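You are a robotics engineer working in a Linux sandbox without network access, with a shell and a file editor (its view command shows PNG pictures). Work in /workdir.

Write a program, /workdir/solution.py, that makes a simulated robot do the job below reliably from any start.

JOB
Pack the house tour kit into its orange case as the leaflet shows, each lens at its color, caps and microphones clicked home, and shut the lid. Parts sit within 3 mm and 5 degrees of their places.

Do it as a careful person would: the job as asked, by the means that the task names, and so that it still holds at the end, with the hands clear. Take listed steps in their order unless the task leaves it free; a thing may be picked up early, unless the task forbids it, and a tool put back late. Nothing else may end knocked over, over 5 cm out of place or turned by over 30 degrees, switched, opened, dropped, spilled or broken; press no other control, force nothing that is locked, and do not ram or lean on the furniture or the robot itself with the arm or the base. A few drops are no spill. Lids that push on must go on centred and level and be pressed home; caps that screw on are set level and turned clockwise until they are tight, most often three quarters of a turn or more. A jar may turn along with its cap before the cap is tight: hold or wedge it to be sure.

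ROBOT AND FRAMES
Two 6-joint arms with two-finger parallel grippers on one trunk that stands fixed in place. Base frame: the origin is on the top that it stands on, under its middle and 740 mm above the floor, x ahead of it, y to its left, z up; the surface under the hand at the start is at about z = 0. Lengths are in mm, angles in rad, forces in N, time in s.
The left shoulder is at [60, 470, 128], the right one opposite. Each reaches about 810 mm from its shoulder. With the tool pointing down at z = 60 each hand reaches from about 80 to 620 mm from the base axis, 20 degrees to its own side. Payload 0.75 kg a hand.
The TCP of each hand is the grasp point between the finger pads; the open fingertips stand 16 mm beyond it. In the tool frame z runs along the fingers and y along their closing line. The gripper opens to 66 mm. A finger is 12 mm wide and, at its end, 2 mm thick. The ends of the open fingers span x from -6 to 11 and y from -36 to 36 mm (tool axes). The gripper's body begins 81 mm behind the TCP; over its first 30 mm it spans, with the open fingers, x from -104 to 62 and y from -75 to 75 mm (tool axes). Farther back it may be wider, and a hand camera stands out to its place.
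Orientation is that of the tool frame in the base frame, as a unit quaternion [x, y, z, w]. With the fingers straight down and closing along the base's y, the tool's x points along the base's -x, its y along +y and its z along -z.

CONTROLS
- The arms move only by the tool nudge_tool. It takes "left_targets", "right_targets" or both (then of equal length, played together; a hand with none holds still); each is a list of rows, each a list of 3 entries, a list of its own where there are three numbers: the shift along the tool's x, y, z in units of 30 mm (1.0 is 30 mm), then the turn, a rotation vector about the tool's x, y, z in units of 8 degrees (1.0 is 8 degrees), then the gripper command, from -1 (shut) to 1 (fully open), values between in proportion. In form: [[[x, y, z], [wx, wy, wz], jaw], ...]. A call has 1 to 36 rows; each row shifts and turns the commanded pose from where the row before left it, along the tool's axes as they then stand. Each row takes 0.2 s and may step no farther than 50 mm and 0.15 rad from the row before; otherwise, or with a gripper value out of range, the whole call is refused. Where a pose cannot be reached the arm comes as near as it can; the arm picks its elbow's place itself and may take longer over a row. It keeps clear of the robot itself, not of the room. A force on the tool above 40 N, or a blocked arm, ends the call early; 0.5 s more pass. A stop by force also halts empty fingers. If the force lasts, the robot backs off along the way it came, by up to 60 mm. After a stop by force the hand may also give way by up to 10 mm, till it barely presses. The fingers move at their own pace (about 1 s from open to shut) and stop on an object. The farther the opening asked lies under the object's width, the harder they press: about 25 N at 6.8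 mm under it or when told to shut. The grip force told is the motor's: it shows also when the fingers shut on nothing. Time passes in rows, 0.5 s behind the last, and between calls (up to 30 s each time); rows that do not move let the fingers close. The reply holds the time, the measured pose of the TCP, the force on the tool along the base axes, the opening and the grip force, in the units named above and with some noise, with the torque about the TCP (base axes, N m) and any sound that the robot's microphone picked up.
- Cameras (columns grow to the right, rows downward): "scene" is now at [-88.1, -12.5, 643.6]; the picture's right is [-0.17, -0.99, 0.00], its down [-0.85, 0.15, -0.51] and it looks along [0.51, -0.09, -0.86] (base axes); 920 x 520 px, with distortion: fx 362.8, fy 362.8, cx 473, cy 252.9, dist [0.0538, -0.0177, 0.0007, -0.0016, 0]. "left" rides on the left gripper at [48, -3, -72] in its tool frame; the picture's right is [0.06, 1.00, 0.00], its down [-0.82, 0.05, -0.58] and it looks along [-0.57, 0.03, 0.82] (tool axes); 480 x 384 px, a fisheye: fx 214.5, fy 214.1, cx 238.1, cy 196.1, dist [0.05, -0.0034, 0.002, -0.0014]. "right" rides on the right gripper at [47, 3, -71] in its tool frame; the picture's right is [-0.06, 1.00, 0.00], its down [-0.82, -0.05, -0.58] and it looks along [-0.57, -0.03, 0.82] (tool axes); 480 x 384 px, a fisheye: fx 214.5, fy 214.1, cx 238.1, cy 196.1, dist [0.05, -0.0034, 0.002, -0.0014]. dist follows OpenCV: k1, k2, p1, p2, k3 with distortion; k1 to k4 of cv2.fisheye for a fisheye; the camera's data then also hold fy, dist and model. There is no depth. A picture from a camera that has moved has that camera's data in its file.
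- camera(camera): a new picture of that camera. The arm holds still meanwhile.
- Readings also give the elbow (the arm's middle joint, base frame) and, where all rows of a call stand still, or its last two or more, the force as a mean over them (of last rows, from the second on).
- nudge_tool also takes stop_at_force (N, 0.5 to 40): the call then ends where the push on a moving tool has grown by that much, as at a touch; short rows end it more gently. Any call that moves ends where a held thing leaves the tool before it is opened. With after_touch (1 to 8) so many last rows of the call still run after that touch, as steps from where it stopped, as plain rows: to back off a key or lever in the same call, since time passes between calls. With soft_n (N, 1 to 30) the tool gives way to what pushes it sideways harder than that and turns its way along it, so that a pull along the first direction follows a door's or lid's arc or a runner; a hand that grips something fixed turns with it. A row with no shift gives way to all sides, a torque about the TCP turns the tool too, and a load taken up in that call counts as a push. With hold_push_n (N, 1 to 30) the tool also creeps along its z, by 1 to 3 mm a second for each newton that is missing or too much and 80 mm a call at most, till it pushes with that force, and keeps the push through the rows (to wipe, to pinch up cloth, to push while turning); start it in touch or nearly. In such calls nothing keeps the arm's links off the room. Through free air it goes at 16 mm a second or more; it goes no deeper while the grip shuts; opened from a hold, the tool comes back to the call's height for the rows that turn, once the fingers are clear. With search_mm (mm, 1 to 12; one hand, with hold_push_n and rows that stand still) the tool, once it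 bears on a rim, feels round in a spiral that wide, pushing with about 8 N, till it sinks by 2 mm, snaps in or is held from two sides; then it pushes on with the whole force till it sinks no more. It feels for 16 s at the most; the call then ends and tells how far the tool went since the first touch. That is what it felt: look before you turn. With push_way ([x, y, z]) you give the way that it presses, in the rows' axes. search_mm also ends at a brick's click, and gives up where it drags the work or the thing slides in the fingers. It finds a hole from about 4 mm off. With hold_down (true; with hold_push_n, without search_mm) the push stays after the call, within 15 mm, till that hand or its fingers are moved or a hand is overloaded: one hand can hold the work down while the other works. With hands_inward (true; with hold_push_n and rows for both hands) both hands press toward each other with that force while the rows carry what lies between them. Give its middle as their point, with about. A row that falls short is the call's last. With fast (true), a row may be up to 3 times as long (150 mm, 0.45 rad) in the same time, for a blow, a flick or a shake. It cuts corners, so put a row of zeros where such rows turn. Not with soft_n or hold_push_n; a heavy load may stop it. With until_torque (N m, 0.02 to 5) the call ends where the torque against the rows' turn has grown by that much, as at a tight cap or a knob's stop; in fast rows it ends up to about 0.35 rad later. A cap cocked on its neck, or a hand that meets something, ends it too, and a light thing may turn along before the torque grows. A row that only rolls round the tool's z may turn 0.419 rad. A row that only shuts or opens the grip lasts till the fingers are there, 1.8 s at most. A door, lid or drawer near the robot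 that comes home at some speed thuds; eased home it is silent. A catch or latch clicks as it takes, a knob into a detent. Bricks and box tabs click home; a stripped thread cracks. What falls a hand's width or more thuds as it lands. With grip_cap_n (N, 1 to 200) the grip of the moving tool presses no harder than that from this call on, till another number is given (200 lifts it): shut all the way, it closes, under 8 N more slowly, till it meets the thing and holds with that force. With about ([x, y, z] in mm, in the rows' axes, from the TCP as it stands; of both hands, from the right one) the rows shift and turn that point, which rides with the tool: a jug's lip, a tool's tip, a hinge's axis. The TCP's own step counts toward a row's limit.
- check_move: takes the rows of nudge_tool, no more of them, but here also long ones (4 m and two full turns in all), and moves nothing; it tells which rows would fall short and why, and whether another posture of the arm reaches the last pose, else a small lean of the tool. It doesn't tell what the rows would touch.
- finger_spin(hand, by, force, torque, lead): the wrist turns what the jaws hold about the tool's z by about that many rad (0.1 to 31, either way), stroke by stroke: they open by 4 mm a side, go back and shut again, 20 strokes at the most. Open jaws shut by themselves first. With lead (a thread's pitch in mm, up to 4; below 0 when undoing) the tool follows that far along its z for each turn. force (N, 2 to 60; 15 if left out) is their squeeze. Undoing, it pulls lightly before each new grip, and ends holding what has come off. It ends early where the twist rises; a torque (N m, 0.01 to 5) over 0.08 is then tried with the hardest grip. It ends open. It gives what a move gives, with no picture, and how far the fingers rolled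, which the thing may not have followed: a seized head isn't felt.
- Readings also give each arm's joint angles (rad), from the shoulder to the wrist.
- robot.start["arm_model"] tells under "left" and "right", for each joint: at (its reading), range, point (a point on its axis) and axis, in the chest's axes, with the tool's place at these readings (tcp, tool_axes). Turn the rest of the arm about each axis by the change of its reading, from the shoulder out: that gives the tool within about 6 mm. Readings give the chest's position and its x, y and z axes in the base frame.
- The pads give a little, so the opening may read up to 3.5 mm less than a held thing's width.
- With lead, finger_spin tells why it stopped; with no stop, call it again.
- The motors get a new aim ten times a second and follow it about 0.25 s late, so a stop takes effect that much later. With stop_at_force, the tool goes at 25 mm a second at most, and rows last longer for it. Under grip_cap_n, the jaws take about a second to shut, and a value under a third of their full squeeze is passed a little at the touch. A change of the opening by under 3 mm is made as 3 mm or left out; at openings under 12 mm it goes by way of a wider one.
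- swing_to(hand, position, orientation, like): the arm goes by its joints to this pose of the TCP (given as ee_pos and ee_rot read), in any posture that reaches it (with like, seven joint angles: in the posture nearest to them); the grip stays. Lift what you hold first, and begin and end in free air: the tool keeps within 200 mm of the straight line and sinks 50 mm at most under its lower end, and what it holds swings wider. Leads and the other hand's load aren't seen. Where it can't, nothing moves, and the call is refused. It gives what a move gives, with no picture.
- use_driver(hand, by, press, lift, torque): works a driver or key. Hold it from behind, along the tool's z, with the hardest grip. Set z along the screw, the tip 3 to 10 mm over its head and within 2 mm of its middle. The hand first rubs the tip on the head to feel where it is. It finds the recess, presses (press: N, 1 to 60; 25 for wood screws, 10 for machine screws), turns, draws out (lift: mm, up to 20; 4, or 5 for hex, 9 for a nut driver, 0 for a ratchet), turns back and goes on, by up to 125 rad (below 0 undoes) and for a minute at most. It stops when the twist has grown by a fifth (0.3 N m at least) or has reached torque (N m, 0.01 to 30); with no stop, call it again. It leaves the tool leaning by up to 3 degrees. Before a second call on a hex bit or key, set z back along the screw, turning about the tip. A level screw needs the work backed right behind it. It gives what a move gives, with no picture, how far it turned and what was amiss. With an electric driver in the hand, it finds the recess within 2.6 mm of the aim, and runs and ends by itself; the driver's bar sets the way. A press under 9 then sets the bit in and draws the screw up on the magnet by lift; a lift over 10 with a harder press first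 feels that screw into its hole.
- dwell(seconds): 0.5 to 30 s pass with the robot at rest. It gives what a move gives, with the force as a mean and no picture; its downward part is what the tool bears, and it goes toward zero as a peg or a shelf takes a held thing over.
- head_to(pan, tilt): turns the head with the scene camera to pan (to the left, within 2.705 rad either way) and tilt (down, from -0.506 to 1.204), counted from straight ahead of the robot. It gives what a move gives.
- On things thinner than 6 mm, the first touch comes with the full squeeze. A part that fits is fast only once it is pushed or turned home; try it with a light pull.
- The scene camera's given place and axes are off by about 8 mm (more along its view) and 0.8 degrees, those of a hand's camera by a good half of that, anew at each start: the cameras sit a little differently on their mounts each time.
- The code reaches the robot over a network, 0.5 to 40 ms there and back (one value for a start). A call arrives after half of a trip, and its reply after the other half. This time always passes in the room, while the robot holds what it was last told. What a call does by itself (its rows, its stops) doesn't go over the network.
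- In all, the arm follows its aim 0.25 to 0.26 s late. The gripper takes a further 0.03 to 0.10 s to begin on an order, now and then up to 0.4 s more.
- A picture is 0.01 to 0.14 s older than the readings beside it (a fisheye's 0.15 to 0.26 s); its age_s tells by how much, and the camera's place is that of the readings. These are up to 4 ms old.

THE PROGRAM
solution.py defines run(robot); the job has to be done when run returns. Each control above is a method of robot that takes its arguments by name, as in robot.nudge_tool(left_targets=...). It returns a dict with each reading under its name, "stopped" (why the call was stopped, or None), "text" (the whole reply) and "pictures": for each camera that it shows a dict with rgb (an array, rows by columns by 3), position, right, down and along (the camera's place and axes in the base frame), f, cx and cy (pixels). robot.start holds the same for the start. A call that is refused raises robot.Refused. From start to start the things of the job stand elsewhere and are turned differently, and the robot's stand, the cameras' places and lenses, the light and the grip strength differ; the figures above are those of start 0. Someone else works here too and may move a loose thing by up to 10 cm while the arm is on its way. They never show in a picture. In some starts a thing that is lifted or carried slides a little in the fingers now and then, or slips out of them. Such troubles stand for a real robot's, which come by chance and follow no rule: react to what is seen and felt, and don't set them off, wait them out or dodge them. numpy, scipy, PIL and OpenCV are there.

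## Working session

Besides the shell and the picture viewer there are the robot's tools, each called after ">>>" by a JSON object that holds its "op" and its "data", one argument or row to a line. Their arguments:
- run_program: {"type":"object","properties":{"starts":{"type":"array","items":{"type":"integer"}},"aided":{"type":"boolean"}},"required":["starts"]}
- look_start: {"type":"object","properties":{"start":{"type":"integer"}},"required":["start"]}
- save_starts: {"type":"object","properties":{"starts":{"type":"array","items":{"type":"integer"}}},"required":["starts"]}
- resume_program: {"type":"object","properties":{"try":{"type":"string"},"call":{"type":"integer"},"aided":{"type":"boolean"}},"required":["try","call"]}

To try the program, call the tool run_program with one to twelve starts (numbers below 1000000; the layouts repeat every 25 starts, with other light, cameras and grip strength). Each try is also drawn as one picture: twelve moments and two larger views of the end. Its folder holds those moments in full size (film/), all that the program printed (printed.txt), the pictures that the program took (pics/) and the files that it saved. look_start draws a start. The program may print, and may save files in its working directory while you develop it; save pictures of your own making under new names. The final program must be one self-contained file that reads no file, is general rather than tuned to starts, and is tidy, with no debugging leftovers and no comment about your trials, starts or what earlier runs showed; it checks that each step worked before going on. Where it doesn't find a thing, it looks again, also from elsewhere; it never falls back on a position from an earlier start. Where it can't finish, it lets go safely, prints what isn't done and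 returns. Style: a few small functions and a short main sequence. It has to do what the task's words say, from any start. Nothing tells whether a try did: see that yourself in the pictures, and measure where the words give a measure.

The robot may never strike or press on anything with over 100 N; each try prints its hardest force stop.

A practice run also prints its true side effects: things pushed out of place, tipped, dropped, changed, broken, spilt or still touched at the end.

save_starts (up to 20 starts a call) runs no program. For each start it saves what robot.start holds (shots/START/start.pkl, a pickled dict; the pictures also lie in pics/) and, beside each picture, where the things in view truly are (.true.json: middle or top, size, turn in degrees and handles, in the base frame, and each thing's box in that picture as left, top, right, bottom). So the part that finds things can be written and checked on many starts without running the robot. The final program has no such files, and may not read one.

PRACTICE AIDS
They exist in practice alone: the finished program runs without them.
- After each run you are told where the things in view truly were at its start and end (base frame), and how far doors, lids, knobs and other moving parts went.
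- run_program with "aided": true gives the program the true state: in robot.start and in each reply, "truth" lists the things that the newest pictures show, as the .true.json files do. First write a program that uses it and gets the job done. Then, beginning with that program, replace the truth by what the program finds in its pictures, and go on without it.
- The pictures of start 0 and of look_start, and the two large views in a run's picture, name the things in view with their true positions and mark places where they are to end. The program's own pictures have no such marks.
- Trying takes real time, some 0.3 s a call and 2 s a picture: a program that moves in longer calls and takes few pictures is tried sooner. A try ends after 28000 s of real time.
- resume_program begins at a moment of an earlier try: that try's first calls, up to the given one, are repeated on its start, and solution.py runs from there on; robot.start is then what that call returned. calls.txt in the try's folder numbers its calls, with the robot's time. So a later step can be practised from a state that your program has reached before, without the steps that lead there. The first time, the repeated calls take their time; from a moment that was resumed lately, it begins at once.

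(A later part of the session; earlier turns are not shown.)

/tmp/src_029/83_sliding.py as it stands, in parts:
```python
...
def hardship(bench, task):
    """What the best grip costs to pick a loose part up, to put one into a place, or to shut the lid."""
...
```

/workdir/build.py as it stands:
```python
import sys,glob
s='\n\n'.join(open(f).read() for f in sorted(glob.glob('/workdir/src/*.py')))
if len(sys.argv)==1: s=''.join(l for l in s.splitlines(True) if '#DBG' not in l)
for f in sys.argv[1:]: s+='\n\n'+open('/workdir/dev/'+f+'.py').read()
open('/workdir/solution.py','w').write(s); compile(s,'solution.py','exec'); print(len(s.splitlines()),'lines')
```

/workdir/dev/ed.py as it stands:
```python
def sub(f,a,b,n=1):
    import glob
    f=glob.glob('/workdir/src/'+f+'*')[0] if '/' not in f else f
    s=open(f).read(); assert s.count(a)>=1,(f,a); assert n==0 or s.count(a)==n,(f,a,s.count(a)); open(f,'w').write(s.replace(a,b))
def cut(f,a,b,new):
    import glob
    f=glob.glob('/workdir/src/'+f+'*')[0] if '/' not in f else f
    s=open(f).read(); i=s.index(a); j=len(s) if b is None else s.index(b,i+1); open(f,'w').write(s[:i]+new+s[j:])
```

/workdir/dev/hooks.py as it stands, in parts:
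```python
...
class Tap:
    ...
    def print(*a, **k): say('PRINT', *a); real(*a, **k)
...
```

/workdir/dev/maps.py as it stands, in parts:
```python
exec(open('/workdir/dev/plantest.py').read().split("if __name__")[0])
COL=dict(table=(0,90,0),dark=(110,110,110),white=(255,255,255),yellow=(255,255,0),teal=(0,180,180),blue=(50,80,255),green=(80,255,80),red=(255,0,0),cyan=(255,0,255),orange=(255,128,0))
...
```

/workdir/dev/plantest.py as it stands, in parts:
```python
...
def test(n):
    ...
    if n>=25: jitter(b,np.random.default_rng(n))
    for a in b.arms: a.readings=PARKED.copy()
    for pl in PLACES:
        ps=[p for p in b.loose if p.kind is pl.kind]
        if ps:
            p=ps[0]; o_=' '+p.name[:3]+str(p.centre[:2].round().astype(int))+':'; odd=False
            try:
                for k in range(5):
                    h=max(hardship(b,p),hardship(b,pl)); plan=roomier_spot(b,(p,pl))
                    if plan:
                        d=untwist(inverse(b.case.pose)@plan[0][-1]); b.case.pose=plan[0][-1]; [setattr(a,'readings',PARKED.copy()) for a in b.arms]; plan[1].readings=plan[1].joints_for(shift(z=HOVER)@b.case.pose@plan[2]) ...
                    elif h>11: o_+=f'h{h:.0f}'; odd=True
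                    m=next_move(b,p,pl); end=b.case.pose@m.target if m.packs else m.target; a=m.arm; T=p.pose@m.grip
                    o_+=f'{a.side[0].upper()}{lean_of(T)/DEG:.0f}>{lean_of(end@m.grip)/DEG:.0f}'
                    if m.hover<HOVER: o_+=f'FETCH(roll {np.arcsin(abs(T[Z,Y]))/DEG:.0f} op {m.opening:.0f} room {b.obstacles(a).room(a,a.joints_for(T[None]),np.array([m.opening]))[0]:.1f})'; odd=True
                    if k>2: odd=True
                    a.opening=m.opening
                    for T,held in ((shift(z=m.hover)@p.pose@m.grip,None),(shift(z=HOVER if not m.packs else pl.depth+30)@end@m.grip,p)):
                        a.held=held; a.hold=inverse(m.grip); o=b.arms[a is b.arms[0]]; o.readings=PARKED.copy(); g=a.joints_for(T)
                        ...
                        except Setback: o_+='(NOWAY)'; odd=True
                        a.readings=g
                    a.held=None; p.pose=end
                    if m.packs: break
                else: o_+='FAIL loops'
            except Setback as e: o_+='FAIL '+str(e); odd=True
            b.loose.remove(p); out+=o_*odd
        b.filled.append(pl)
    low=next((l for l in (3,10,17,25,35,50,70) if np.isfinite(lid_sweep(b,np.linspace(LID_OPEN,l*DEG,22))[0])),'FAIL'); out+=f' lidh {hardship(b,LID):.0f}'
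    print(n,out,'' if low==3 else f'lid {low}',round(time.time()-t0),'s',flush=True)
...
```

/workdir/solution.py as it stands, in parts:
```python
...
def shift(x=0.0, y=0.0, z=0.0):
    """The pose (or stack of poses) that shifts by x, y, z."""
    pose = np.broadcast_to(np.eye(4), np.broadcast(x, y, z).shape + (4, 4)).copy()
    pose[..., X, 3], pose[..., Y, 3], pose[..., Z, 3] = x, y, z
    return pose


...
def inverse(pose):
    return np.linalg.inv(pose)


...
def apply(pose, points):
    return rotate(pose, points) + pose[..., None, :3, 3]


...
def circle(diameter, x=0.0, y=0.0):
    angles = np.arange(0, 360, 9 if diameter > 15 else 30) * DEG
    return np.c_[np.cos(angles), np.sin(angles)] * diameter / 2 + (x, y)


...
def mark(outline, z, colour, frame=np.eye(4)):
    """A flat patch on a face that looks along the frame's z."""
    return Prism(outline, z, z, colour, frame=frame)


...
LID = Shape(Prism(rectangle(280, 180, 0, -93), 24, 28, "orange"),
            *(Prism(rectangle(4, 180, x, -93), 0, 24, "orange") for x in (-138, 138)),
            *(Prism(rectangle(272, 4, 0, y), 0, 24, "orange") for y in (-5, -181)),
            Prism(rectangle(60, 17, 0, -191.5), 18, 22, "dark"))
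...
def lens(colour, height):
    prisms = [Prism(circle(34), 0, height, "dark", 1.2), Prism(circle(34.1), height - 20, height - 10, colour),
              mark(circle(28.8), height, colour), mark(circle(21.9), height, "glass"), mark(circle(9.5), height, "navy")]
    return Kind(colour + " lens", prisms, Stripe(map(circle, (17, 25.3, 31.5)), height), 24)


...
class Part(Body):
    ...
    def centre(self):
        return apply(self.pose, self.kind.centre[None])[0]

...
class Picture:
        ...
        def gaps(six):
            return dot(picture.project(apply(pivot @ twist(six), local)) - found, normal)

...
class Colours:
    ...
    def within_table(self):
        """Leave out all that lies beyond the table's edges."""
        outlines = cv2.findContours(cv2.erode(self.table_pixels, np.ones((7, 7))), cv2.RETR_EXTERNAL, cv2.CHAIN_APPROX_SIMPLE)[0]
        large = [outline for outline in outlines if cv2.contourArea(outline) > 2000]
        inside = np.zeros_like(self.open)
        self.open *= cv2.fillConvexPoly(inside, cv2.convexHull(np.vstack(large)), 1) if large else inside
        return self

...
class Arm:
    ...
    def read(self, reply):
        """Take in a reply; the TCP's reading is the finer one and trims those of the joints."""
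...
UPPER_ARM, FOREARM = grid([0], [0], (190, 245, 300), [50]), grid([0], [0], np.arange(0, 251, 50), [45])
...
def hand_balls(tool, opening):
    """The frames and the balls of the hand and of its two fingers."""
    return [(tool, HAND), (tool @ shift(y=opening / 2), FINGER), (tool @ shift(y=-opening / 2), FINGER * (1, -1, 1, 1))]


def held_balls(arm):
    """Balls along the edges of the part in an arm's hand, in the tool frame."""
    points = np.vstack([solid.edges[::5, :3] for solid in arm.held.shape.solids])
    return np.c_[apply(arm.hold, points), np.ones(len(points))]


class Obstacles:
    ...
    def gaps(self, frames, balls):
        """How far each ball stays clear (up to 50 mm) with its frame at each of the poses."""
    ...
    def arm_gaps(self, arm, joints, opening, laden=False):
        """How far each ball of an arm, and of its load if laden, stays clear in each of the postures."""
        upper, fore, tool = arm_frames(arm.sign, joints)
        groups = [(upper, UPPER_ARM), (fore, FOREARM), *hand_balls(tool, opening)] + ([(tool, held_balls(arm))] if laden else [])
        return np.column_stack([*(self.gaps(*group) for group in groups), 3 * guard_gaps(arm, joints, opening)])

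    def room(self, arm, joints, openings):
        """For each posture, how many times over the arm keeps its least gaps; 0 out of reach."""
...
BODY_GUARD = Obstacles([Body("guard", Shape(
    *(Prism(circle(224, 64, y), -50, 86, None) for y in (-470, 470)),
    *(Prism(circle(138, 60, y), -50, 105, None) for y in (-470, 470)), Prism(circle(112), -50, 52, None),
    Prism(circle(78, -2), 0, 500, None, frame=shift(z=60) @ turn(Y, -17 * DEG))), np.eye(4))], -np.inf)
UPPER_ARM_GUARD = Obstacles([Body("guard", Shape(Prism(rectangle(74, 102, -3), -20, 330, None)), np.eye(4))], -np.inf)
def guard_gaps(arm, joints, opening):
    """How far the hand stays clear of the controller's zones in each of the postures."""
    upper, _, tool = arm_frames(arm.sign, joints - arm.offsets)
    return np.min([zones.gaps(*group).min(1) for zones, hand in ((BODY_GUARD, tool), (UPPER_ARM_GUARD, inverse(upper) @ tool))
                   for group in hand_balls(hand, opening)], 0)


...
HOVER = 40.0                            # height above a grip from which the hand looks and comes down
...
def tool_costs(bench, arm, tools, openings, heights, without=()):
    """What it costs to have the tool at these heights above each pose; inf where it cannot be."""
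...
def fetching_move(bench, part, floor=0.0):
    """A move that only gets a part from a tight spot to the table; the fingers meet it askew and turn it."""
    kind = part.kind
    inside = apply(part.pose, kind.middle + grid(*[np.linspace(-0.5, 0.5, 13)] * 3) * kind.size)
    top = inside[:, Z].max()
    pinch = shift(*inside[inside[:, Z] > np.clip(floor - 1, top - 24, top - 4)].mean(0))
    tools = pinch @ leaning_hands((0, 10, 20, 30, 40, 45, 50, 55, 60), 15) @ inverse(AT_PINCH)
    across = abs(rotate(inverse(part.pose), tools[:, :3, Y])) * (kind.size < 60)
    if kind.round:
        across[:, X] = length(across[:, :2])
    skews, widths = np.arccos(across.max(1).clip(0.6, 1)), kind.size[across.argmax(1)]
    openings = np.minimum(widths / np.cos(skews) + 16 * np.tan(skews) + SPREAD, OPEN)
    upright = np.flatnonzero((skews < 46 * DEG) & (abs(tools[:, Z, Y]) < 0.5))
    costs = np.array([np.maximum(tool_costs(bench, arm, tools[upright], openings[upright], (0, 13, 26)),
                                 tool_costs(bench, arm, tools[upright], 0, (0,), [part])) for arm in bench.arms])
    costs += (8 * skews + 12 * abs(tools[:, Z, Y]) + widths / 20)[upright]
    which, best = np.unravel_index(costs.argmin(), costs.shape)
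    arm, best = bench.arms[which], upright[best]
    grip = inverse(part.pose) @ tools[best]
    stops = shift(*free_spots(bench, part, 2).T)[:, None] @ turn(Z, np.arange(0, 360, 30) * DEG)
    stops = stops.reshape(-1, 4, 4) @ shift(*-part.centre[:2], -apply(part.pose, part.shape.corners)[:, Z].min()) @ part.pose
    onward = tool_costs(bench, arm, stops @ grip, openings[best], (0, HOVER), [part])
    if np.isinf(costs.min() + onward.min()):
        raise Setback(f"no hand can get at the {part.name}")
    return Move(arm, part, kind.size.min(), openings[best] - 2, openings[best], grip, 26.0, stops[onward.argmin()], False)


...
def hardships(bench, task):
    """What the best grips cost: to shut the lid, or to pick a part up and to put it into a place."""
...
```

```bash
cd /workdir && cat > /tmp/e.py <<'E'
exec(open('/workdir/dev/ed.py').read())
sub('30','''              mark(circle(28.8), height, colour), mark(circle(21.9), height, "glass"), mark(circle(9.5), height, "navy")]''',
'''              mark(circle(28.8), height, colour), mark(circle(21.9), height, "glass"),
              mark(circle(9.5), height, "navy")]''')
sub('45','''        outlines = cv2.findContours(cv2.erode(self.table_pixels, np.ones((7, 7))), cv2.RETR_EXTERNAL, cv2.CHAIN_APPROX_SIMPLE)[0]
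''','''        plain = cv2.erode(self.table_pixels, np.ones((7, 7)))
        outlines = cv2.findContours(plain, cv2.RETR_EXTERNAL, cv2.CHAIN_APPROX_SIMPLE)[0]
''')
sub('55','''        groups = [(upper, UPPER_ARM), (fore, FOREARM), *hand_balls(tool, opening)] + ([(tool, held_balls(arm))] if laden else [])
''','''        groups = [(upper, UPPER_ARM), (fore, FOREARM), *hand_balls(tool, opening)]
        if laden:
            groups.append((tool, held_balls(arm)))
''')
sub('55','''    return np.min([zones.gaps(*group).min(1) for zones, hand in ((BODY_GUARD, tool), (UPPER_ARM_GUARD, inverse(upper) @ tool))
                   for group in hand_balls(hand, opening)], 0)''','''    guards = (BODY_GUARD, tool), (UPPER_ARM_GUARD, inverse(upper) @ tool)
    return np.min([zones.gaps(*group).min(1) for zones, hand in guards for group in hand_balls(hand, opening)], 0)''')
sub('75','''    stops = stops.reshape(-1, 4, 4) @ shift(*-part.centre[:2], -apply(part.pose, part.shape.corners)[:, Z].min()) @ part.pose
    onward = tool_costs(bench, arm, stops @ grip, openings[best], (0, HOVER), [part])
''','''    foot = apply(part.pose, part.shape.corners)[:, Z].min()
    stops = stops.reshape(-1, 4, 4) @ shift(*-part.centre[:2], -foot) @ part.pose
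    onward = tool_costs(bench, arm, stops @ grip, opening, (0, HOVER), [part])
''')
sub('75','''    grip = inverse(part.pose) @ tools[best]
''','''    grip, opening = inverse(part.pose) @ tools[best], openings[best]
''')
sub('75','openings[best] - 2, openings[best], grip','opening - 2, opening, grip')
sub('dev/plantest.py','h=max(hardship(b,p),hardship(b,pl))','h=hardships(b,(p,pl)).max()')
sub('dev/plantest.py','{hardship(b,p):.0f},{hardship(b,pl):.0f}','{hardships(b,(p,pl)).round()}')
sub('dev/plantest.py','{hardship(b,LID):.0f}','{hardships(b,LID)[0]:.0f}')
E
python3 /tmp/e.py && python3 build.py && awk 'length>120{print FNR": "$0}' solution.py; python3 build.py hooks; cat > dev/undef.py <<'E'
import ast,builtins,sys
s=open('/workdir/solution.py').read(); t=ast.parse(s); defs=set(dir(builtins)); uses={}
for n in ast.walk(t):
    if isinstance(n,(ast.FunctionDef,ast.ClassDef)): defs.add(n.name)
    elif isinstance(n,ast.arg): defs.add(n.arg)
    elif isinstance(n,ast.alias): defs.add((n.asname or n.name))
    elif isinstance(n,ast.ExceptHandler) and n.name: defs.add(n.name)
    elif isinstance(n,ast.Name):
        if isinstance(n.ctx,ast.Store): defs.add(n.id)
        else: uses[n.id]=1
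attrs={n.attr for n in ast.walk(t) if isinstance(n,ast.Attribute) and isinstance(n.ctx,ast.Load)}
print('undefined',set(uses)-defs); print('unused',defs-set(uses)-set(dir(builtins))-attrs)
print('attrs never read',{n.attr for n in ast.walk(t) if isinstance(n,ast.Attribute) and isinstance(n.ctx,ast.Store)}-attrs)
E
python3 build.py; python3 dev/undef.py; python3 build.py hooks; OMP_NUM_THREADS=1 timeout 300 python3 dev/plantest.py '[0,1]'; (OMP_NUM_THREADS=1 nohup python3 dev/plantest.py 'list(range(2,25))+list(range(25,75))' > /tmp/plantest.txt 2>&1 &)
```

```text
2272 lines
2391 lines
2272 lines
undefined set()
unused {'_', 'run'}
attrs never read set()
2391 lines
1  cha[591 -97]:SLIDE(-75,-25,30 l22 h40>[3. 3.])R30>30 lidh 3  42 s
0  mic[  93 -351]:h40R20>20FETCH(roll 5 op 39 room 0.6)R45>45R45>45 lidh 4  49 s
```

>>> {"op": "run_program", "data": {
  "starts": [252,271,272,275,278,279,280,283,284,285,289,290],
  "aided": true
}}

```text
start 252: the program ran to its end; ended at 1162 s after 776 calls; force stops 0; side effects: none; picture: runs/031_start252/film.png
truly, at the start (base frame, mm): orange kit case middle [284.0, 29.0, 18.0], turned -111.0 degrees; blue lens middle [148.0, 247.0, 17.0], turned 83.0 degrees; green lens middle [124.0, 320.0, 15.0], turned -80.0 degrees; red lens middle [230.0, 246.0, 21.0], turned -144.0 degrees; microphone charger middle [35.0, -102.0, 13.0], turned -2.0 degrees; camera battery middle [399.0, -184.0, 20.0], turned -149.0 degrees; camera battery middle [303.0, -188.0, 20.0], turned 71.0 degrees; video light middle [360.0, -361.0, 21.0], turned 22.0 degrees; tour camera middle [511.0, -314.0, 21.0], turned -95.0 degrees; folded tripod middle [430.0, 314.0, 14.0], turned -77.0 degrees; lens cap middle [348.0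, 255.0, 6.0], turned -86.0 degrees; lens cap middle [338.0, 318.0, 6.0], turned 96.0 degrees; lens cap middle [408.0, 418.0, 6.0], turned -166.0 degrees; clip microphone middle [265.0, -246.0, 7.0], turned 136.0 degrees; clip microphone middle [173.0, -303.0, 7.0], turned -8.0 degrees; kit case lid middle [413.0, -21.0, 122.0], turned to 105.0 degrees (shut 0.0, open 105.0)
truly, at the end (base frame, mm): orange kit case middle [283.0, 29.0, 18.0], turned -111.0 degrees; blue lens middle [277.0, 144.0, 35.0], turned 61.0 degrees; microphone charger middle [208.0, -32.0, 33.0], turned -111.0 degrees; camera battery middle [307.0, 78.0, 31.0], turned -111.0 degrees; camera battery middle [325.0, 126.0, 31.0], turned 68.0 degrees; video light middle [283.0, 6.0, 31.0], turned -111.0 degrees; tour camera middle [294.0, -76.0, 31.0], turned -111.0 degrees; folded tripod middle [354.0, 66.0, 34.0], turned -111.0 degrees; lens cap middle [238.0, 42.0, 50.0], turned -78.0 degrees; lens cap middle [257.0, 92.0, 50.0], turned 60.0 degrees; lens cap middle [277.0, 144.0, 50.0], turned 158.0 degrees; clip microphone middle [201.0, -50.0, 46.0], turned -111.0 degrees; clip microphone middle [215.0, -14.0, 46.0], turned -112.0 degrees; leaflet middle [609.0, 386.0, 133.0], turned -91.0 degrees
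truly, parts that move: kit case lid turns from 0 (shut) to 105 (open) degrees: 105 at the start, -0 to 105 on the way, -0 at the end
776 calls 1162 s 2175 real 91 cpu 264 MB

start 271: the program ran to its end; ended at 1004 s after 644 calls; force stops 0; side effects: none; picture: runs/031_start271/film.png
truly, at the start (base frame, mm): orange kit case middle [243.0, -3.0, 18.0], turned -78.0 degrees; blue lens middle [195.0, 273.0, 17.0], turned -128.0 degrees; green lens middle [62.0, 311.0, 15.0], turned 10.0 degrees; red lens middle [172.0, 197.0, 21.0], turned 86.0 degrees; microphone charger middle [366.0, -264.0, 13.0], turned -99.0 degrees; camera battery middle [421.0, -322.0, 20.0], turned -67.0 degrees; camera battery middle [299.0, -190.0, 20.0], turned 144.0 degrees; video light middle [185.0, -222.0, 21.0], turned 100.0 degrees; tour camera middle [359.0, -451.0, 21.0], turned -136.0 degrees; folded tripod middle [383.0, 235.0, 14.0], turned -71.0 degrees; lens cap middle [298.0, 197.0, 6.0], turned 59.0 degrees; lens cap middle [302.0, 297.0, 6.0], turned 144.0 degrees; lens cap middle [293.0, 452.0, 6.0], turned 11.0 degrees; clip microphone middle [56.0, -242.0, 7.0], turned -65.0 degrees; clip microphone middle [298.0, -302.0, 7.0], turned -12.0 degrees; leaflet middle [536.0, 318.0, 133.0], turned -90.0 degrees
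truly, at the end (base frame, mm): orange kit case middle [295.0, 36.0, 18.0], turned -58.0 degrees; blue lens middle [198.0, 98.0, 35.0], turned -21.0 degrees; microphone charger middle [298.0, -62.0, 33.0], turned -58.0 degrees; camera battery middle [269.0, 84.0, 31.0], turned 122.0 degrees; camera battery middle [242.0, 126.0, 31.0], turned -58.0 degrees; video light middle [313.0, 21.0, 31.0], turned -57.0 degrees; tour camera middle [385.0, -20.0, 31.0], turned -58.0 degrees; folded tripod middle [306.0, 114.0, 34.0], turned -58.0 degrees; lens cap middle [256.0, 6.0, 50.0], turned -75.0 degrees; lens cap middle [198.0, 98.0, 50.0], turned -139.0 degrees; lens cap middle [227.0, 52.0, 50.0], turned 59.0 degrees; clip microphone middle [308.0, -78.0, 46.0], turned -58.0 degrees; clip microphone middle [288.0, -46.0, 46.0], turned -58.0 degrees; leaflet middle [536.0, 318.0, 133.0], turned -90.0 degrees
truly, parts that move: kit case lid turns from 0 (shut) to 105 (open) degrees: 105 at the start, -0 to 105 on the way, -0 at the end
Setback: the case is not where it was seen.
644 calls 1004 s 2059 real 138 cpu 275 MB

start 272: the program ran to its end; ended at 1552 s after 872 calls; force stops 0; side effects: none; picture: runs/031_start272/film.png
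truly, at the start (base frame, mm): orange kit case middle [235.0, -56.0, 18.0], turned 10.0 degrees; blue lens middle [134.0, 193.0, 17.0], turned 179.0 degrees; green lens middle [367.0, 374.0, 15.0], turned 118.0 degrees; red lens middle [200.0, 171.0, 21.0], turned -88.0 degrees; microphone charger middle [511.0, -190.0, 13.0], turned 143.0 degrees; camera battery middle [238.0, -499.0, 20.0], turned -132.0 degrees; camera battery middle [48.0, -294.0, 20.0], turned 110.0 degrees; video light middle [486.0, -402.0, 21.0], turned -57.0 degrees; tour camera middle [337.0, -248.0, 21.0], turned 75.0 degrees; folded tripod middle [361.0, 209.0, 14.0], turned 85.0 degrees; lens cap middle [206.0, 98.0, 6.0], turned -98.0 degrees; lens cap middle [302.0, 122.0, 6.0], turned -76.0 degrees; lens cap middle [227.0, 257.0, 6.0], turned -59.0 degrees; clip microphone middle [77.0, -232.0, 7.0], turned -62.0 degrees; clip microphone middle [106.0, -349.0, 7.0], turned -8.0 degrees; leaflet middle [546.0, 291.0, 133.0], turned -90.0 degrees
truly, at the end (base frame, mm): orange kit case middle [281.0, -110.0, 18.0], turned 33.0 degrees; lens cap middle [311.0, -147.0, 50.0], turned -117.0 degrees; leaflet middle [546.0, 291.0, 133.0], turned -90.0 degrees
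truly, parts that move: kit case lid turns from 0 (shut) to 105 (open) degrees: 105 at the start, -0 to 105 on the way, -0 at the end
Setback: no green lens is to be found.
872 calls 1552 s 3110 real 382 cpu 271 MB

start 275: the program ran to its end; ended at 1037 s after 646 calls; force stops 0; side effects: none; picture: runs/031_start275/film.png
truly, at the start (base frame, mm): orange kit case middle [257.0, -64.0, 18.0], turned -89.0 degrees; blue lens middle [77.0, 221.0, 17.0], turned -167.0 degrees; green lens middle [131.0, 344.0, 15.0], turned 86.0 degrees; red lens middle [224.0, 192.0, 21.0], turned -6.0 degrees; microphone charger middle [244.0, -308.0, 13.0], turned 169.0 degrees; camera battery middle [337.0, -239.0, 20.0], turned -170.0 degrees; camera battery middle [414.0, -237.0, 20.0], turned -173.0 degrees; video light middle [351.0, -333.0, 21.0], turned -143.0 degrees; tour camera middle [255.0, -518.0, 21.0], turned -170.0 degrees; folded tripod middle [366.0, 188.0, 14.0], turned -90.0 degrees; lens cap middle [254.0, 128.0, 6.0], turned -163.0 degrees; lens cap middle [289.0, 243.0, 6.0], turned -128.0 degrees; lens cap middle [351.0, 307.0, 6.0], turned -1.0 degrees; clip microphone middle [58.0, -293.0, 7.0], turned -52.0 degrees; clip microphone middle [93.0, -351.0, 7.0], turned -8.0 degrees; kit case lid middle [395.0, -61.0, 122.0], turned to 105.0 degrees (shut 0.0, open 105.0)
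truly, at the end (base frame, mm): orange kit case middle [257.0, -64.0, 18.0], turned -89.0 degrees; blue lens middle [207.0, 40.0, 35.0], turned 163.0 degrees; green lens middle [208.0, -15.0, 37.0], turned 161.0 degrees; microphone charger middle [211.0, -150.0, 33.0], turned -89.0 degrees; camera battery middle [258.0, 42.0, 31.0], turned -89.0 degrees; camera battery middle [260.0, -8.0, 31.0], turned 91.0 degrees; video light middle [265.0, -86.0, 31.0], turned -89.0 degrees; tour camera middle [307.0, -157.0, 31.0], turned -88.0 degrees; folded tripod middle [307.0, -2.0, 34.0], turned -89.0 degrees; lens cap middle [210.0, -71.0, 50.0], turned -58.0 degrees; lens cap middle [207.0, 40.0, 50.0], turned -97.0 degrees; lens cap middle [208.0, -15.0, 50.0], turned 104.0 degrees; leaflet middle [496.0, 306.0, 133.0], turned -90.0 degrees
truly, parts that move: kit case lid turns from 0 (shut) to 105 (open) degrees: 105 at the start, -0 to 105 on the way, -0 at the end
646 calls 1037 s 2116 real 113 cpu 264 MB

start 278: the program ran to its end; ended at 1141 s after 751 calls; force stops 0; side effects: none; picture: runs/031_start278/film.png
truly, at the start (base frame, mm): orange kit case middle [393.0, 11.0, 18.0], turned -10.0 degrees; blue lens middle [237.0, 244.0, 17.0], turned -138.0 degrees; green lens middle [385.0, 347.0, 15.0], turned 39.0 degrees; red lens middle [163.0, 105.0, 21.0], turned -164.0 degrees; microphone charger middle [358.0, -254.0, 13.0], turned 87.0 degrees; camera battery middle [100.0, -151.0, 20.0], turned 134.0 degrees; camera battery middle [194.0, -135.0, 20.0], turned -136.0 degrees; video light middle [552.0, -162.0, 21.0], turned 142.0 degrees; tour camera middle [400.0, -398.0, 21.0], turned 28.0 degrees; folded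 tripod middle [424.0, 220.0, 14.0], turned -59.0 degrees; lens cap middle [282.0, 172.0, 6.0], turned -90.0 degrees; lens cap middle [343.0, 218.0, 6.0], turned -101.0 degrees; lens cap middle [207.0, 357.0, 6.0], turned 11.0 degrees; clip microphone middle [184.0, -203.0, 7.0], turned -10.0 degrees; clip microphone middle [132.0, -230.0, 7.0], turned -31.0 degrees; kit case lid middle [417.0, 148.0, 122.0], turned to 105.0 degrees (shut 0.0, open 105.0)
truly, at the end (base frame, mm): orange kit case middle [388.0, -20.0, 18.0], turned -25.0 degrees; blue lens middle [273.0, -19.0, 35.0], turned -132.0 degrees; microphone charger middle [445.0, -100.0, 33.0], turned -25.0 degrees; camera battery middle [340.0, 7.0, 31.0], turned -25.0 degrees; camera battery middle [294.0, 28.0, 31.0], turned 155.0 degrees; video light middle [411.0, -22.0, 31.0], turned -26.0 degrees; tour camera middle [494.0, -16.0, 31.0], turned -25.0 degrees; folded tripod middle [355.0, 53.0, 34.0], turned -25.0 degrees; lens cap middle [323.0, -43.0, 50.0], turned -84.0 degrees; lens cap middle [373.0, -66.0, 50.0], turned 9.0 degrees; lens cap middle [273.0, -19.0, 50.0], turned -58.0 degrees; leaflet middle [603.0, 368.0, 133.0], turned -92.0 degrees
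truly, parts that move: kit case lid turns from 0 (shut) to 105 (open) degrees: 105 at the start, 0 to 105 on the way, -0 at the end
751 calls 1141 s 2317 real 182 cpu 264 MB

start 279: the program ran to its end; ended at 2177 s after 1151 calls; force stops 2, the hardest at 42 N; side effects: kit mic0 is still touched; picture: runs/031_start279/film.png
truly, at the start (base frame, mm): orange kit case middle [206.0, 29.0, 18.0], turned -80.0 degrees; blue lens middle [163.0, 222.0, 17.0], turned -100.0 degrees; green lens middle [205.0, 414.0, 15.0], turned -97.0 degrees; red lens middle [20.0, 106.0, 21.0], turned -176.0 degrees; microphone charger middle [284.0, -369.0, 13.0], turned 14.0 degrees; camera battery middle [201.0, -304.0, 20.0], turned -144.0 degrees; camera battery middle [171.0, -191.0, 20.0], turned 47.0 degrees; video light middle [505.0, -188.0, 21.0], turned -147.0 degrees; tour camera middle [382.0, -106.0, 21.0], turned -74.0 degrees; folded tripod middle [373.0, 395.0, 14.0], turned 88.0 degrees; lens cap middle [396.0, 151.0, 6.0], turned 58.0 degrees; lens cap middle [231.0, 328.0, 6.0], turned 16.0 degrees; lens cap middle [274.0, 471.0, 6.0], turned 44.0 degrees; clip microphone middle [379.0, -240.0, 7.0], turned 10.0 degrees; clip microphone middle [74.0, -339.0, 7.0], turned 5.0 degrees; kit case lid middle [343.0, 52.0, 122.0], turned to 105.0 degrees (shut 0.0, open 105.0)
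truly, at the end (base frame, mm): orange kit case middle [212.0, 43.0, 18.0], turned -78.0 degrees; blue lens middle [144.0, 135.0, 35.0], turned -27.0 degrees; green lens middle [155.0, 81.0, 37.0], turned -85.0 degrees; red lens middle [166.0, 27.0, 31.0], turned -134.0 degrees; microphone charger middle [367.0, -398.0, 13.0], turned 45.0 degrees; camera battery middle [205.0, 98.0, 31.0], turned 102.0 degrees; camera battery middle [195.0, 147.0, 31.0], turned -79.0 degrees; video light middle [224.0, 22.0, 31.0], turned -78.0 degrees; tour camera middle [278.0, -41.0, 31.0], turned -78.0 degrees; folded tripod middle [250.0, 112.0, 34.0], turned -78.0 degrees; lens cap middle [166.0, 27.0, 50.0], turned 45.0 degrees; lens cap middle [144.0, 135.0, 50.0], turned 88.0 degrees; lens cap middle [155.0, 81.0, 50.0], turned 56.0 degrees; clip microphone middle [179.0, -31.0, 81.0], turned -78.0 degrees; clip microphone middle [178.0, -31.0, 34.0], turned -78.0 degrees; kit case lid middle [348.0, 71.0, 122.0], turned to 105.0 degrees (shut 0.0, open 105.0)
truly, parts that move: kit case lid turns from 0 (shut) to 105 (open) degrees: 105 at the start, 105 to 105 on the way, 105 at the end
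Setback: no green lens is to be found.
Setback: the cap is not where it was seen.
Setback: the microphone does not sit in its place.
Setback: the right arm was stopped: stopped in row 1 (right hand): the force on the tool passed its limit at 42 N (the readings are from after the stop); the commanded pose is now the measured one.
Setback: the right arm was stopped: stopped in row 1 (right hand): the force on the tool passed its limit at 40 N (the readings are from after the stop); the commanded pose is now the measured one.
Setback: the microphone does not sit in its place.
Setback: the grip missed the microphone.
Setback: the microphone does not go in.
ngs.copy(), off=arm.offsets)); return r
                              ~~~~~^^^^^^^^^^^^^^^^
  File "solution.py", line 865, in send
    reply = self.robot.nudge_tool(**{self.side + "_targets": rows[first:first + 36]})
  File "solution.py", line 2330, in call
    if s.n > 1150: raise RuntimeError('too many calls')
                   ^^^^^^^^^^^^^^^^^^^^^^^^^^^^^^^^^^^^
RuntimeError: too many calls

1151 calls 2176 s 3807 real 481 cpu 304 MB

start 280: the program ran to its end; ended at 1550 s after 1038 calls; force stops 0; side effects: none; picture: runs/031_start280/film.png
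truly, at the start (base frame, mm): orange kit case middle [351.0, 3.0, 18.0], turned -159.0 degrees; blue lens middle [283.0, 183.0, 17.0], turned 1.0 degrees; green lens middle [126.0, 291.0, 15.0], turned 110.0 degrees; red lens middle [207.0, 232.0, 21.0], turned -15.0 degrees; microphone charger middle [288.0, -245.0, 13.0], turned 24.0 degrees; camera battery middle [509.0, -352.0, 20.0], turned -121.0 degrees; video light middle [233.0, -461.0, 21.0], turned -178.0 degrees; tour camera middle [380.0, -443.0, 21.0], turned -25.0 degrees; folded tripod middle [421.0, 236.0, 14.0], turned -113.0 degrees; lens cap middle [340.0, 204.0, 6.0], turned -91.0 degrees; lens cap middle [289.0, 290.0, 6.0], turned -59.0 degrees; lens cap middle [364.0, 345.0, 6.0], turned -119.0 degrees; clip microphone middle [285.0, -380.0, 7.0], turned -151.0 degrees; clip microphone middle [133.0, -333.0, 7.0], turned 11.0 degrees; kit case lid middle [401.0, -127.0, 122.0], turned to 105.0 degrees (shut 0.0, open 105.0); leaflet middle [603.0, 369.0, 133.0], turned -87.0 degrees
truly, at the end (base frame, mm): orange kit case middle [351.0, 3.0, 18.0], turned -159.0 degrees; leaflet middle [603.0, 369.0, 133.0], turned -87.0 degrees
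truly, parts that move: kit case lid turns from 0 (shut) to 105 (open) degrees: 105 at the start, 0 to 105 on the way, -0 at the end
Setback: the green lens is not where it was seen.
Setback: the microphone does not go in.
Setback: the microphone does not go in.
1038 calls 1550 s 2808 real 109 cpu 278 MB

start 283: the program ran to its end; ended at 1114 s after 707 calls; force stops 0; side effects: none; picture: runs/031_start283/film.png
truly, at the start (base frame, mm): orange kit case middle [336.0, -91.0, 18.0], turned -98.0 degrees; blue lens middle [102.0, 131.0, 17.0], turned -156.0 degrees; green lens middle [141.0, 283.0, 15.0], turned 11.0 degrees; red lens middle [270.0, 102.0, 21.0], turned 57.0 degrees; microphone charger middle [112.0, -138.0, 13.0], turned -42.0 degrees; camera battery middle [116.0, -280.0, 20.0], turned 159.0 degrees; video light middle [391.0, -465.0, 21.0], turned -80.0 degrees; tour camera middle [537.0, -410.0, 21.0], turned 173.0 degrees; folded tripod middle [414.0, 183.0, 14.0], turned 1.0 degrees; lens cap middle [348.0, 122.0, 6.0], turned 15.0 degrees; lens cap middle [206.0, 197.0, 6.0], turned -169.0 degrees; lens cap middle [313.0, 299.0, 6.0], turned 162.0 degrees; clip microphone middle [355.0, -330.0, 7.0], turned 16.0 degrees; clip microphone middle [175.0, -366.0, 7.0], turned 56.0 degrees; kit case lid middle [473.0, -110.0, 122.0], turned to 105.0 degrees (shut 0.0, open 105.0); leaflet middle [585.0, 256.0, 133.0], turned -90.0 degrees
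truly, at the end (base frame, mm): orange kit case middle [273.0, -93.0, 18.0], turned -77.0 degrees; blue lens middle [203.0, -3.0, 35.0], turned -173.0 degrees; green lens middle [215.0, -56.0, 37.0], turned 98.0 degrees; red lens middle [228.0, -110.0, 31.0], turned 176.0 degrees; microphone charger middle [246.0, -186.0, 33.0], turned 103.0 degrees; camera battery middle [254.0, 10.0, 31.0], turned 103.0 degrees; camera battery middle [265.0, -38.0, 31.0], turned 103.0 degrees; video light middle [286.0, -113.0, 31.0], turned -76.0 degrees; tour camera middle [341.0, -175.0, 31.0], turned -77.0 degrees; folded tripod middle [310.0, -21.0, 44.0], turned -77.0 degrees; lens cap middle [203.0, -3.0, 50.0], turned -17.0 degrees; lens cap middle [215.0, -56.0, 50.0], turned -97.0 degrees; lens cap middle [228.0, -110.0, 50.0], turned -110.0 degrees; clip microphone middle [251.0, -205.0, 46.0], turned -77.0 degrees; clip microphone middle [242.0, -168.0, 46.0], turned -77.0 degrees; leaflet middle [585.0, 256.0, 133.0], turned -90.0 degrees
truly, parts that move: kit case lid turns from 0 (shut) to 105 (open) degrees: 105 at the start, 54.3 to 105 on the way, 54.3 at the end
Setback: the grip missed the lid's tab.
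Setback: the right arm was stopped: stopped in row 7 (right hand): the held thing left the tool; the commanded pose is now the measured one.
Setback: no hand can swing the lid.
Setback: no hand can swing the lid.
Not done: no hand can swing the lid. The lid is not shut; still to be packed: nothing.
707 calls 1102 s 2091 real 122 cpu 270 MB

start 284: the program ran to its end; ended at 1065 s after 710 calls; force stops 0; side effects: none; picture: runs/031_start284/film.png
truly, at the start (base frame, mm): orange kit case middle [306.0, -45.0, 18.0], turned -83.0 degrees; blue lens middle [183.0, 218.0, 17.0], turned -2.0 degrees; green lens middle [132.0, 175.0, 15.0], turned -5.0 degrees; red lens middle [101.0, 87.0, 21.0], turned -71.0 degrees; microphone charger middle [304.0, -287.0, 13.0], turned -39.0 degrees; camera battery middle [526.0, -423.0, 20.0], turned 166.0 degrees; camera battery middle [132.0, -105.0, 20.0], turned 63.0 degrees; video light middle [376.0, -382.0, 21.0], turned -25.0 degrees; tour camera middle [559.0, -132.0, 21.0], turned -148.0 degrees; folded tripod middle [54.0, 291.0, 14.0], turned -176.0 degrees; lens cap middle [343.0, 166.0, 6.0], turned 115.0 degrees; lens cap middle [272.0, 177.0, 6.0], turned 84.0 degrees; lens cap middle [277.0, 355.0, 6.0], turned -91.0 degrees; clip microphone middle [207.0, -359.0, 7.0], turned -145.0 degrees; clip microphone middle [271.0, -521.0, 7.0], turned 8.0 degrees; leaflet middle [547.0, 290.0, 133.0], turned -94.0 degrees
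truly, at the end (base frame, mm): orange kit case middle [253.0, -51.0, 18.0], turned -69.0 degrees; blue lens middle [172.0, 30.0, 35.0], turned 77.0 degrees; microphone charger middle [239.0, -146.0, 33.0], turned 111.0 degrees; camera battery middle [238.0, 3.0, 31.0], turned -69.0 degrees; video light middle [269.0, -68.0, 31.0], turned -69.0 degrees; tour camera middle [331.0, -122.0, 31.0], turned -69.0 degrees; folded tripod middle [281.0, 24.0, 34.0], turned -69.0 degrees; lens cap middle [172.0, 30.0, 50.0], turned 59.0 degrees; lens cap middle [210.0, -73.0, 50.0], turned -77.0 degrees; lens cap middle [191.0, -21.0, 50.0], turned -43.0 degrees; leaflet middle [547.0, 290.0, 133.0], turned -94.0 degrees
truly, parts that move: kit case lid turns from 0 (shut) to 105 (open) degrees: 105 at the start, -0 to 105 on the way, -0 at the end
710 calls 1065 s 2002 real 84 cpu 265 MB

start 285: the program ran to its end; ended at 2671 s after 1151 calls; force stops 1, the hardest at 40 N; side effects: none; picture: runs/031_start285/film.png
truly, at the start (base frame, mm): orange kit case middle [341.0, -35.0, 18.0], turned -79.0 degrees; blue lens middle [80.0, 191.0, 17.0], turned 120.0 degrees; green lens middle [228.0, 276.0, 15.0], turned -112.0 degrees; red lens middle [211.0, 204.0, 21.0], turned 75.0 degrees; microphone charger middle [443.0, -284.0, 13.0], turned -86.0 degrees; camera battery middle [93.0, -264.0, 20.0], turned 125.0 degrees; camera battery middle [249.0, -255.0, 20.0], turned 1.0 degrees; video light middle [334.0, -299.0, 21.0], turned -118.0 degrees; folded tripod middle [407.0, 216.0, 14.0], turned -72.0 degrees; lens cap middle [288.0, 180.0, 6.0], turned 155.0 degrees; lens cap middle [324.0, 271.0, 6.0], turned -87.0 degrees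; lens cap middle [251.0, 395.0, 6.0], turned -25.0 degrees; clip microphone middle [107.0, -352.0, 7.0], turned 162.0 degrees; clip microphone middle [187.0, -425.0, 7.0], turned 44.0 degrees; kit case lid middle [477.0, -9.0, 122.0], turned to 105.0 degrees (shut 0.0, open 105.0); leaflet middle [599.0, 348.0, 133.0], turned -89.0 degrees
truly, at the end (base frame, mm): orange kit case middle [272.0, -14.0, 18.0], turned -52.0 degrees; blue lens middle [85.0, 301.0, 17.0], turned -64.0 degrees; green lens middle [203.0, -5.0, 37.0], turned -117.0 degrees; red lens middle [238.0, -48.0, 31.0], turned -36.0 degrees; microphone charger middle [443.0, -284.0, 13.0], turned -86.0 degrees; camera battery middle [241.0, 31.0, 31.0], turned 128.0 degrees; camera battery middle [210.0, 71.0, 31.0], turned -52.0 degrees; video light middle [292.0, -25.0, 31.0], turned -53.0 degrees; tour camera middle [368.0, -58.0, 31.0], turned -52.0 degrees; folded tripod middle [275.0, 65.0, 34.0], turned -52.0 degrees; lens cap middle [356.0, 397.0, 6.0], turned 57.0 degrees; lens cap middle [313.0, 316.0, 6.0], turned -132.0 degrees; lens cap middle [171.0, 34.0, 42.0], turned 14.0 degrees; clip microphone middle [107.0, -352.0, 7.0], turned 162.0 degrees; clip microphone middle [187.0, -425.0, 7.0], turned 44.0 degrees; leaflet middle [599.0, 348.0, 133.0], turned -89.0 degrees
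truly, parts that move: kit case lid turns from 0 (shut) to 105 (open) degrees: 105 at the start, 95.1 to 105 on the way, 99.9 at the end
Setback: no camera is to be found.
Setback: the camera is not where it was seen.
Setback: the right arm was stopped: stopped in row 10 (right hand): the held thing left the tool; the commanded pose is now the measured one.
Setback: the battery is not where it was seen.
Setback: the left arm was stopped: stopped in row 6 (left hand): the held thing left the tool; the commanded pose is now the measured one.
Setback: the left arm fell short.
Setback: no blue lens is to be found.
Setback: no blue lens is to be found.
Setback: no blue lens is to be found.
Setback: the grip missed the blue lens.
Setback: no blue lens is to be found.
Setback: no blue lens is to be found.
Setback: no blue lens is to be found.
Setback: no blue lens is to be found.
FAILED blue lens no blue lens is to be found
Setback: no free way for the left arm.
Setback: no free way for the left arm.
Setback: no free way for the left arm.
Setback: no free way for the left arm.
Setback: no free way for the left arm.
Setback: the left arm was stopped: stopped in row 14 (left hand): the force on the tool passed its limit at 40 N (the readings are from after the stop); the commanded pose is now the measured one.
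Setback: the grip missed the cap.
Setback: the cap does not sit in its place.
icture = bench.overview()
  File "solution.py", line 1298, in overview
    return Picture(self.robot.camera(camera="scene")["pictures"]["scene"], self.scene_camera)
                   ~~~~~~~~~~~~~~~~~^^^^^^^^^^^^^^^^
  File "solution.py", line 2330, in call
    if s.n > 1150: raise RuntimeError('too many calls')
                   ^^^^^^^^^^^^^^^^^^^^^^^^^^^^^^^^^^^^
RuntimeError: too many calls

1151 calls 2671 s 4662 real 775 cpu 321 MB

start 289: the program ran to its end; ended at 1113 s after 679 calls; force stops 0; side effects: none; picture: runs/031_start289/film.png
truly, at the start (base frame, mm): orange kit case middle [324.0, -15.0, 18.0], turned -99.0 degrees; blue lens middle [175.0, 286.0, 17.0], turned 108.0 degrees; green lens middle [255.0, 307.0, 15.0], turned 162.0 degrees; red lens middle [276.0, 187.0, 21.0], turned 116.0 degrees; microphone charger middle [430.0, -341.0, 13.0], turned 171.0 degrees; camera battery middle [140.0, -31.0, 20.0], turned -53.0 degrees; camera battery middle [349.0, -418.0, 20.0], turned -171.0 degrees; tour camera middle [265.0, -311.0, 21.0], turned -25.0 degrees; folded tripod middle [248.0, 430.0, 14.0], turned 16.0 degrees; lens cap middle [393.0, 196.0, 6.0], turned -66.0 degrees; lens cap middle [325.0, 263.0, 6.0], turned -12.0 degrees; lens cap middle [348.0, 393.0, 6.0], turned -122.0 degrees; clip microphone middle [118.0, -213.0, 7.0], turned 142.0 degrees; clip microphone middle [182.0, -428.0, 7.0], turned -6.0 degrees; kit case lid middle [461.0, -36.0, 122.0], turned to 105.0 degrees (shut 0.0, open 105.0); leaflet middle [565.0, 271.0, 133.0], turned -94.0 degrees
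truly, at the end (base frame, mm): orange kit case middle [324.0, -15.0, 18.0], turned -99.0 degrees; blue lens middle [294.0, 96.0, 35.0], turned 114.0 degrees; red lens middle [276.0, -13.0, 31.0], turned 121.0 degrees; microphone charger middle [263.0, -91.0, 33.0], turned -99.0 degrees; camera battery middle [344.0, 89.0, 31.0], turned -99.0 degrees; camera battery middle [337.0, 39.0, 31.0], turned -99.0 degrees; video light middle [328.0, -38.0, 31.0], turned -99.0 degrees; tour camera middle [356.0, -116.0, 31.0], turned -99.0 degrees; folded tripod middle [385.0, 36.0, 34.0], turned -99.0 degrees; lens cap middle [294.0, 96.0, 50.0], turned -89.0 degrees; lens cap middle [285.0, 41.0, 50.0], turned -36.0 degrees; lens cap middle [276.0, -13.0, 50.0], turned -161.0 degrees; clip microphone middle [266.0, -72.0, 46.0], turned 81.0 degrees; clip microphone middle [260.0, -110.0, 46.0], turned -99.0 degrees; leaflet middle [565.0, 271.0, 133.0], turned -94.0 degrees
truly, parts that move: kit case lid turns from 0 (shut) to 105 (open) degrees: 105 at the start, -0 to 105 on the way, -0 at the end
Setback: the views of the case disagree.
Setback: the right arm was stopped: stopped in row 7 (right hand): the held thing left the tool; the commanded pose is now the measured one.
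679 calls 1113 s 2076 real 110 cpu 267 MB

start 290: the program ran to its end; ended at 1109 s after 675 calls; force stops 0; side effects: none; picture: runs/031_start290/film.png
truly, at the start (base frame, mm): orange kit case middle [360.0, 3.0, 18.0], turned -87.0 degrees; blue lens middle [228.0, 226.0, 17.0], turned -61.0 degrees; green lens middle [211.0, 394.0, 15.0], turned -61.0 degrees; red lens middle [98.0, 187.0, 21.0], turned -107.0 degrees; microphone charger middle [273.0, -447.0, 13.0], turned -177.0 degrees; camera battery middle [524.0, -235.0, 20.0], turned -47.0 degrees; video light middle [330.0, -217.0, 21.0], turned 44.0 degrees; tour camera middle [356.0, -317.0, 21.0], turned 49.0 degrees; folded tripod middle [434.0, 352.0, 14.0], turned 11.0 degrees; lens cap middle [422.0, 193.0, 6.0], turned -114.0 degrees; lens cap middle [329.0, 287.0, 6.0], turned 167.0 degrees; lens cap middle [339.0, 477.0, 6.0], turned 7.0 degrees; clip microphone middle [208.0, -227.0, 7.0], turned 31.0 degrees; clip microphone middle [177.0, -161.0, 7.0], turned 175.0 degrees; kit case lid middle [498.0, 10.0, 122.0], turned to 105.0 degrees (shut 0.0, open 105.0); leaflet middle [613.0, 338.0, 133.0], turned -89.0 degrees
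truly, at the end (base frame, mm): orange kit case middle [334.0, -3.0, 18.0], turned -77.0 degrees; blue lens middle [264.0, 88.0, 35.0], turned -76.0 degrees; camera battery middle [314.0, 100.0, 31.0], turned -77.0 degrees; camera battery middle [325.0, 51.0, 31.0], turned -77.0 degrees; video light middle [346.0, -24.0, 31.0], turned -78.0 degrees; tour camera middle [401.0, -85.0, 31.0], turned -78.0 degrees; folded tripod middle [371.0, 67.0, 34.0], turned -77.0 degrees; lens cap middle [288.0, -19.0, 50.0], turned -161.0 degrees; lens cap middle [264.0, 88.0, 50.0], turned 108.0 degrees; lens cap middle [276.0, 34.0, 50.0], turned -53.0 degrees; clip microphone middle [310.0, -115.0, 46.0], turned -77.0 degrees; clip microphone middle [301.0, -78.0, 46.0], turned 103.0 degrees; leaflet middle [613.0, 338.0, 133.0], turned -89.0 degrees
truly, parts that move: kit case lid turns from 0 (shut) to 105 (open) degrees: 105 at the start, -0 to 105 on the way, -0 at the end
675 calls 1109 s 2445 real 242 cpu 263 MB
```

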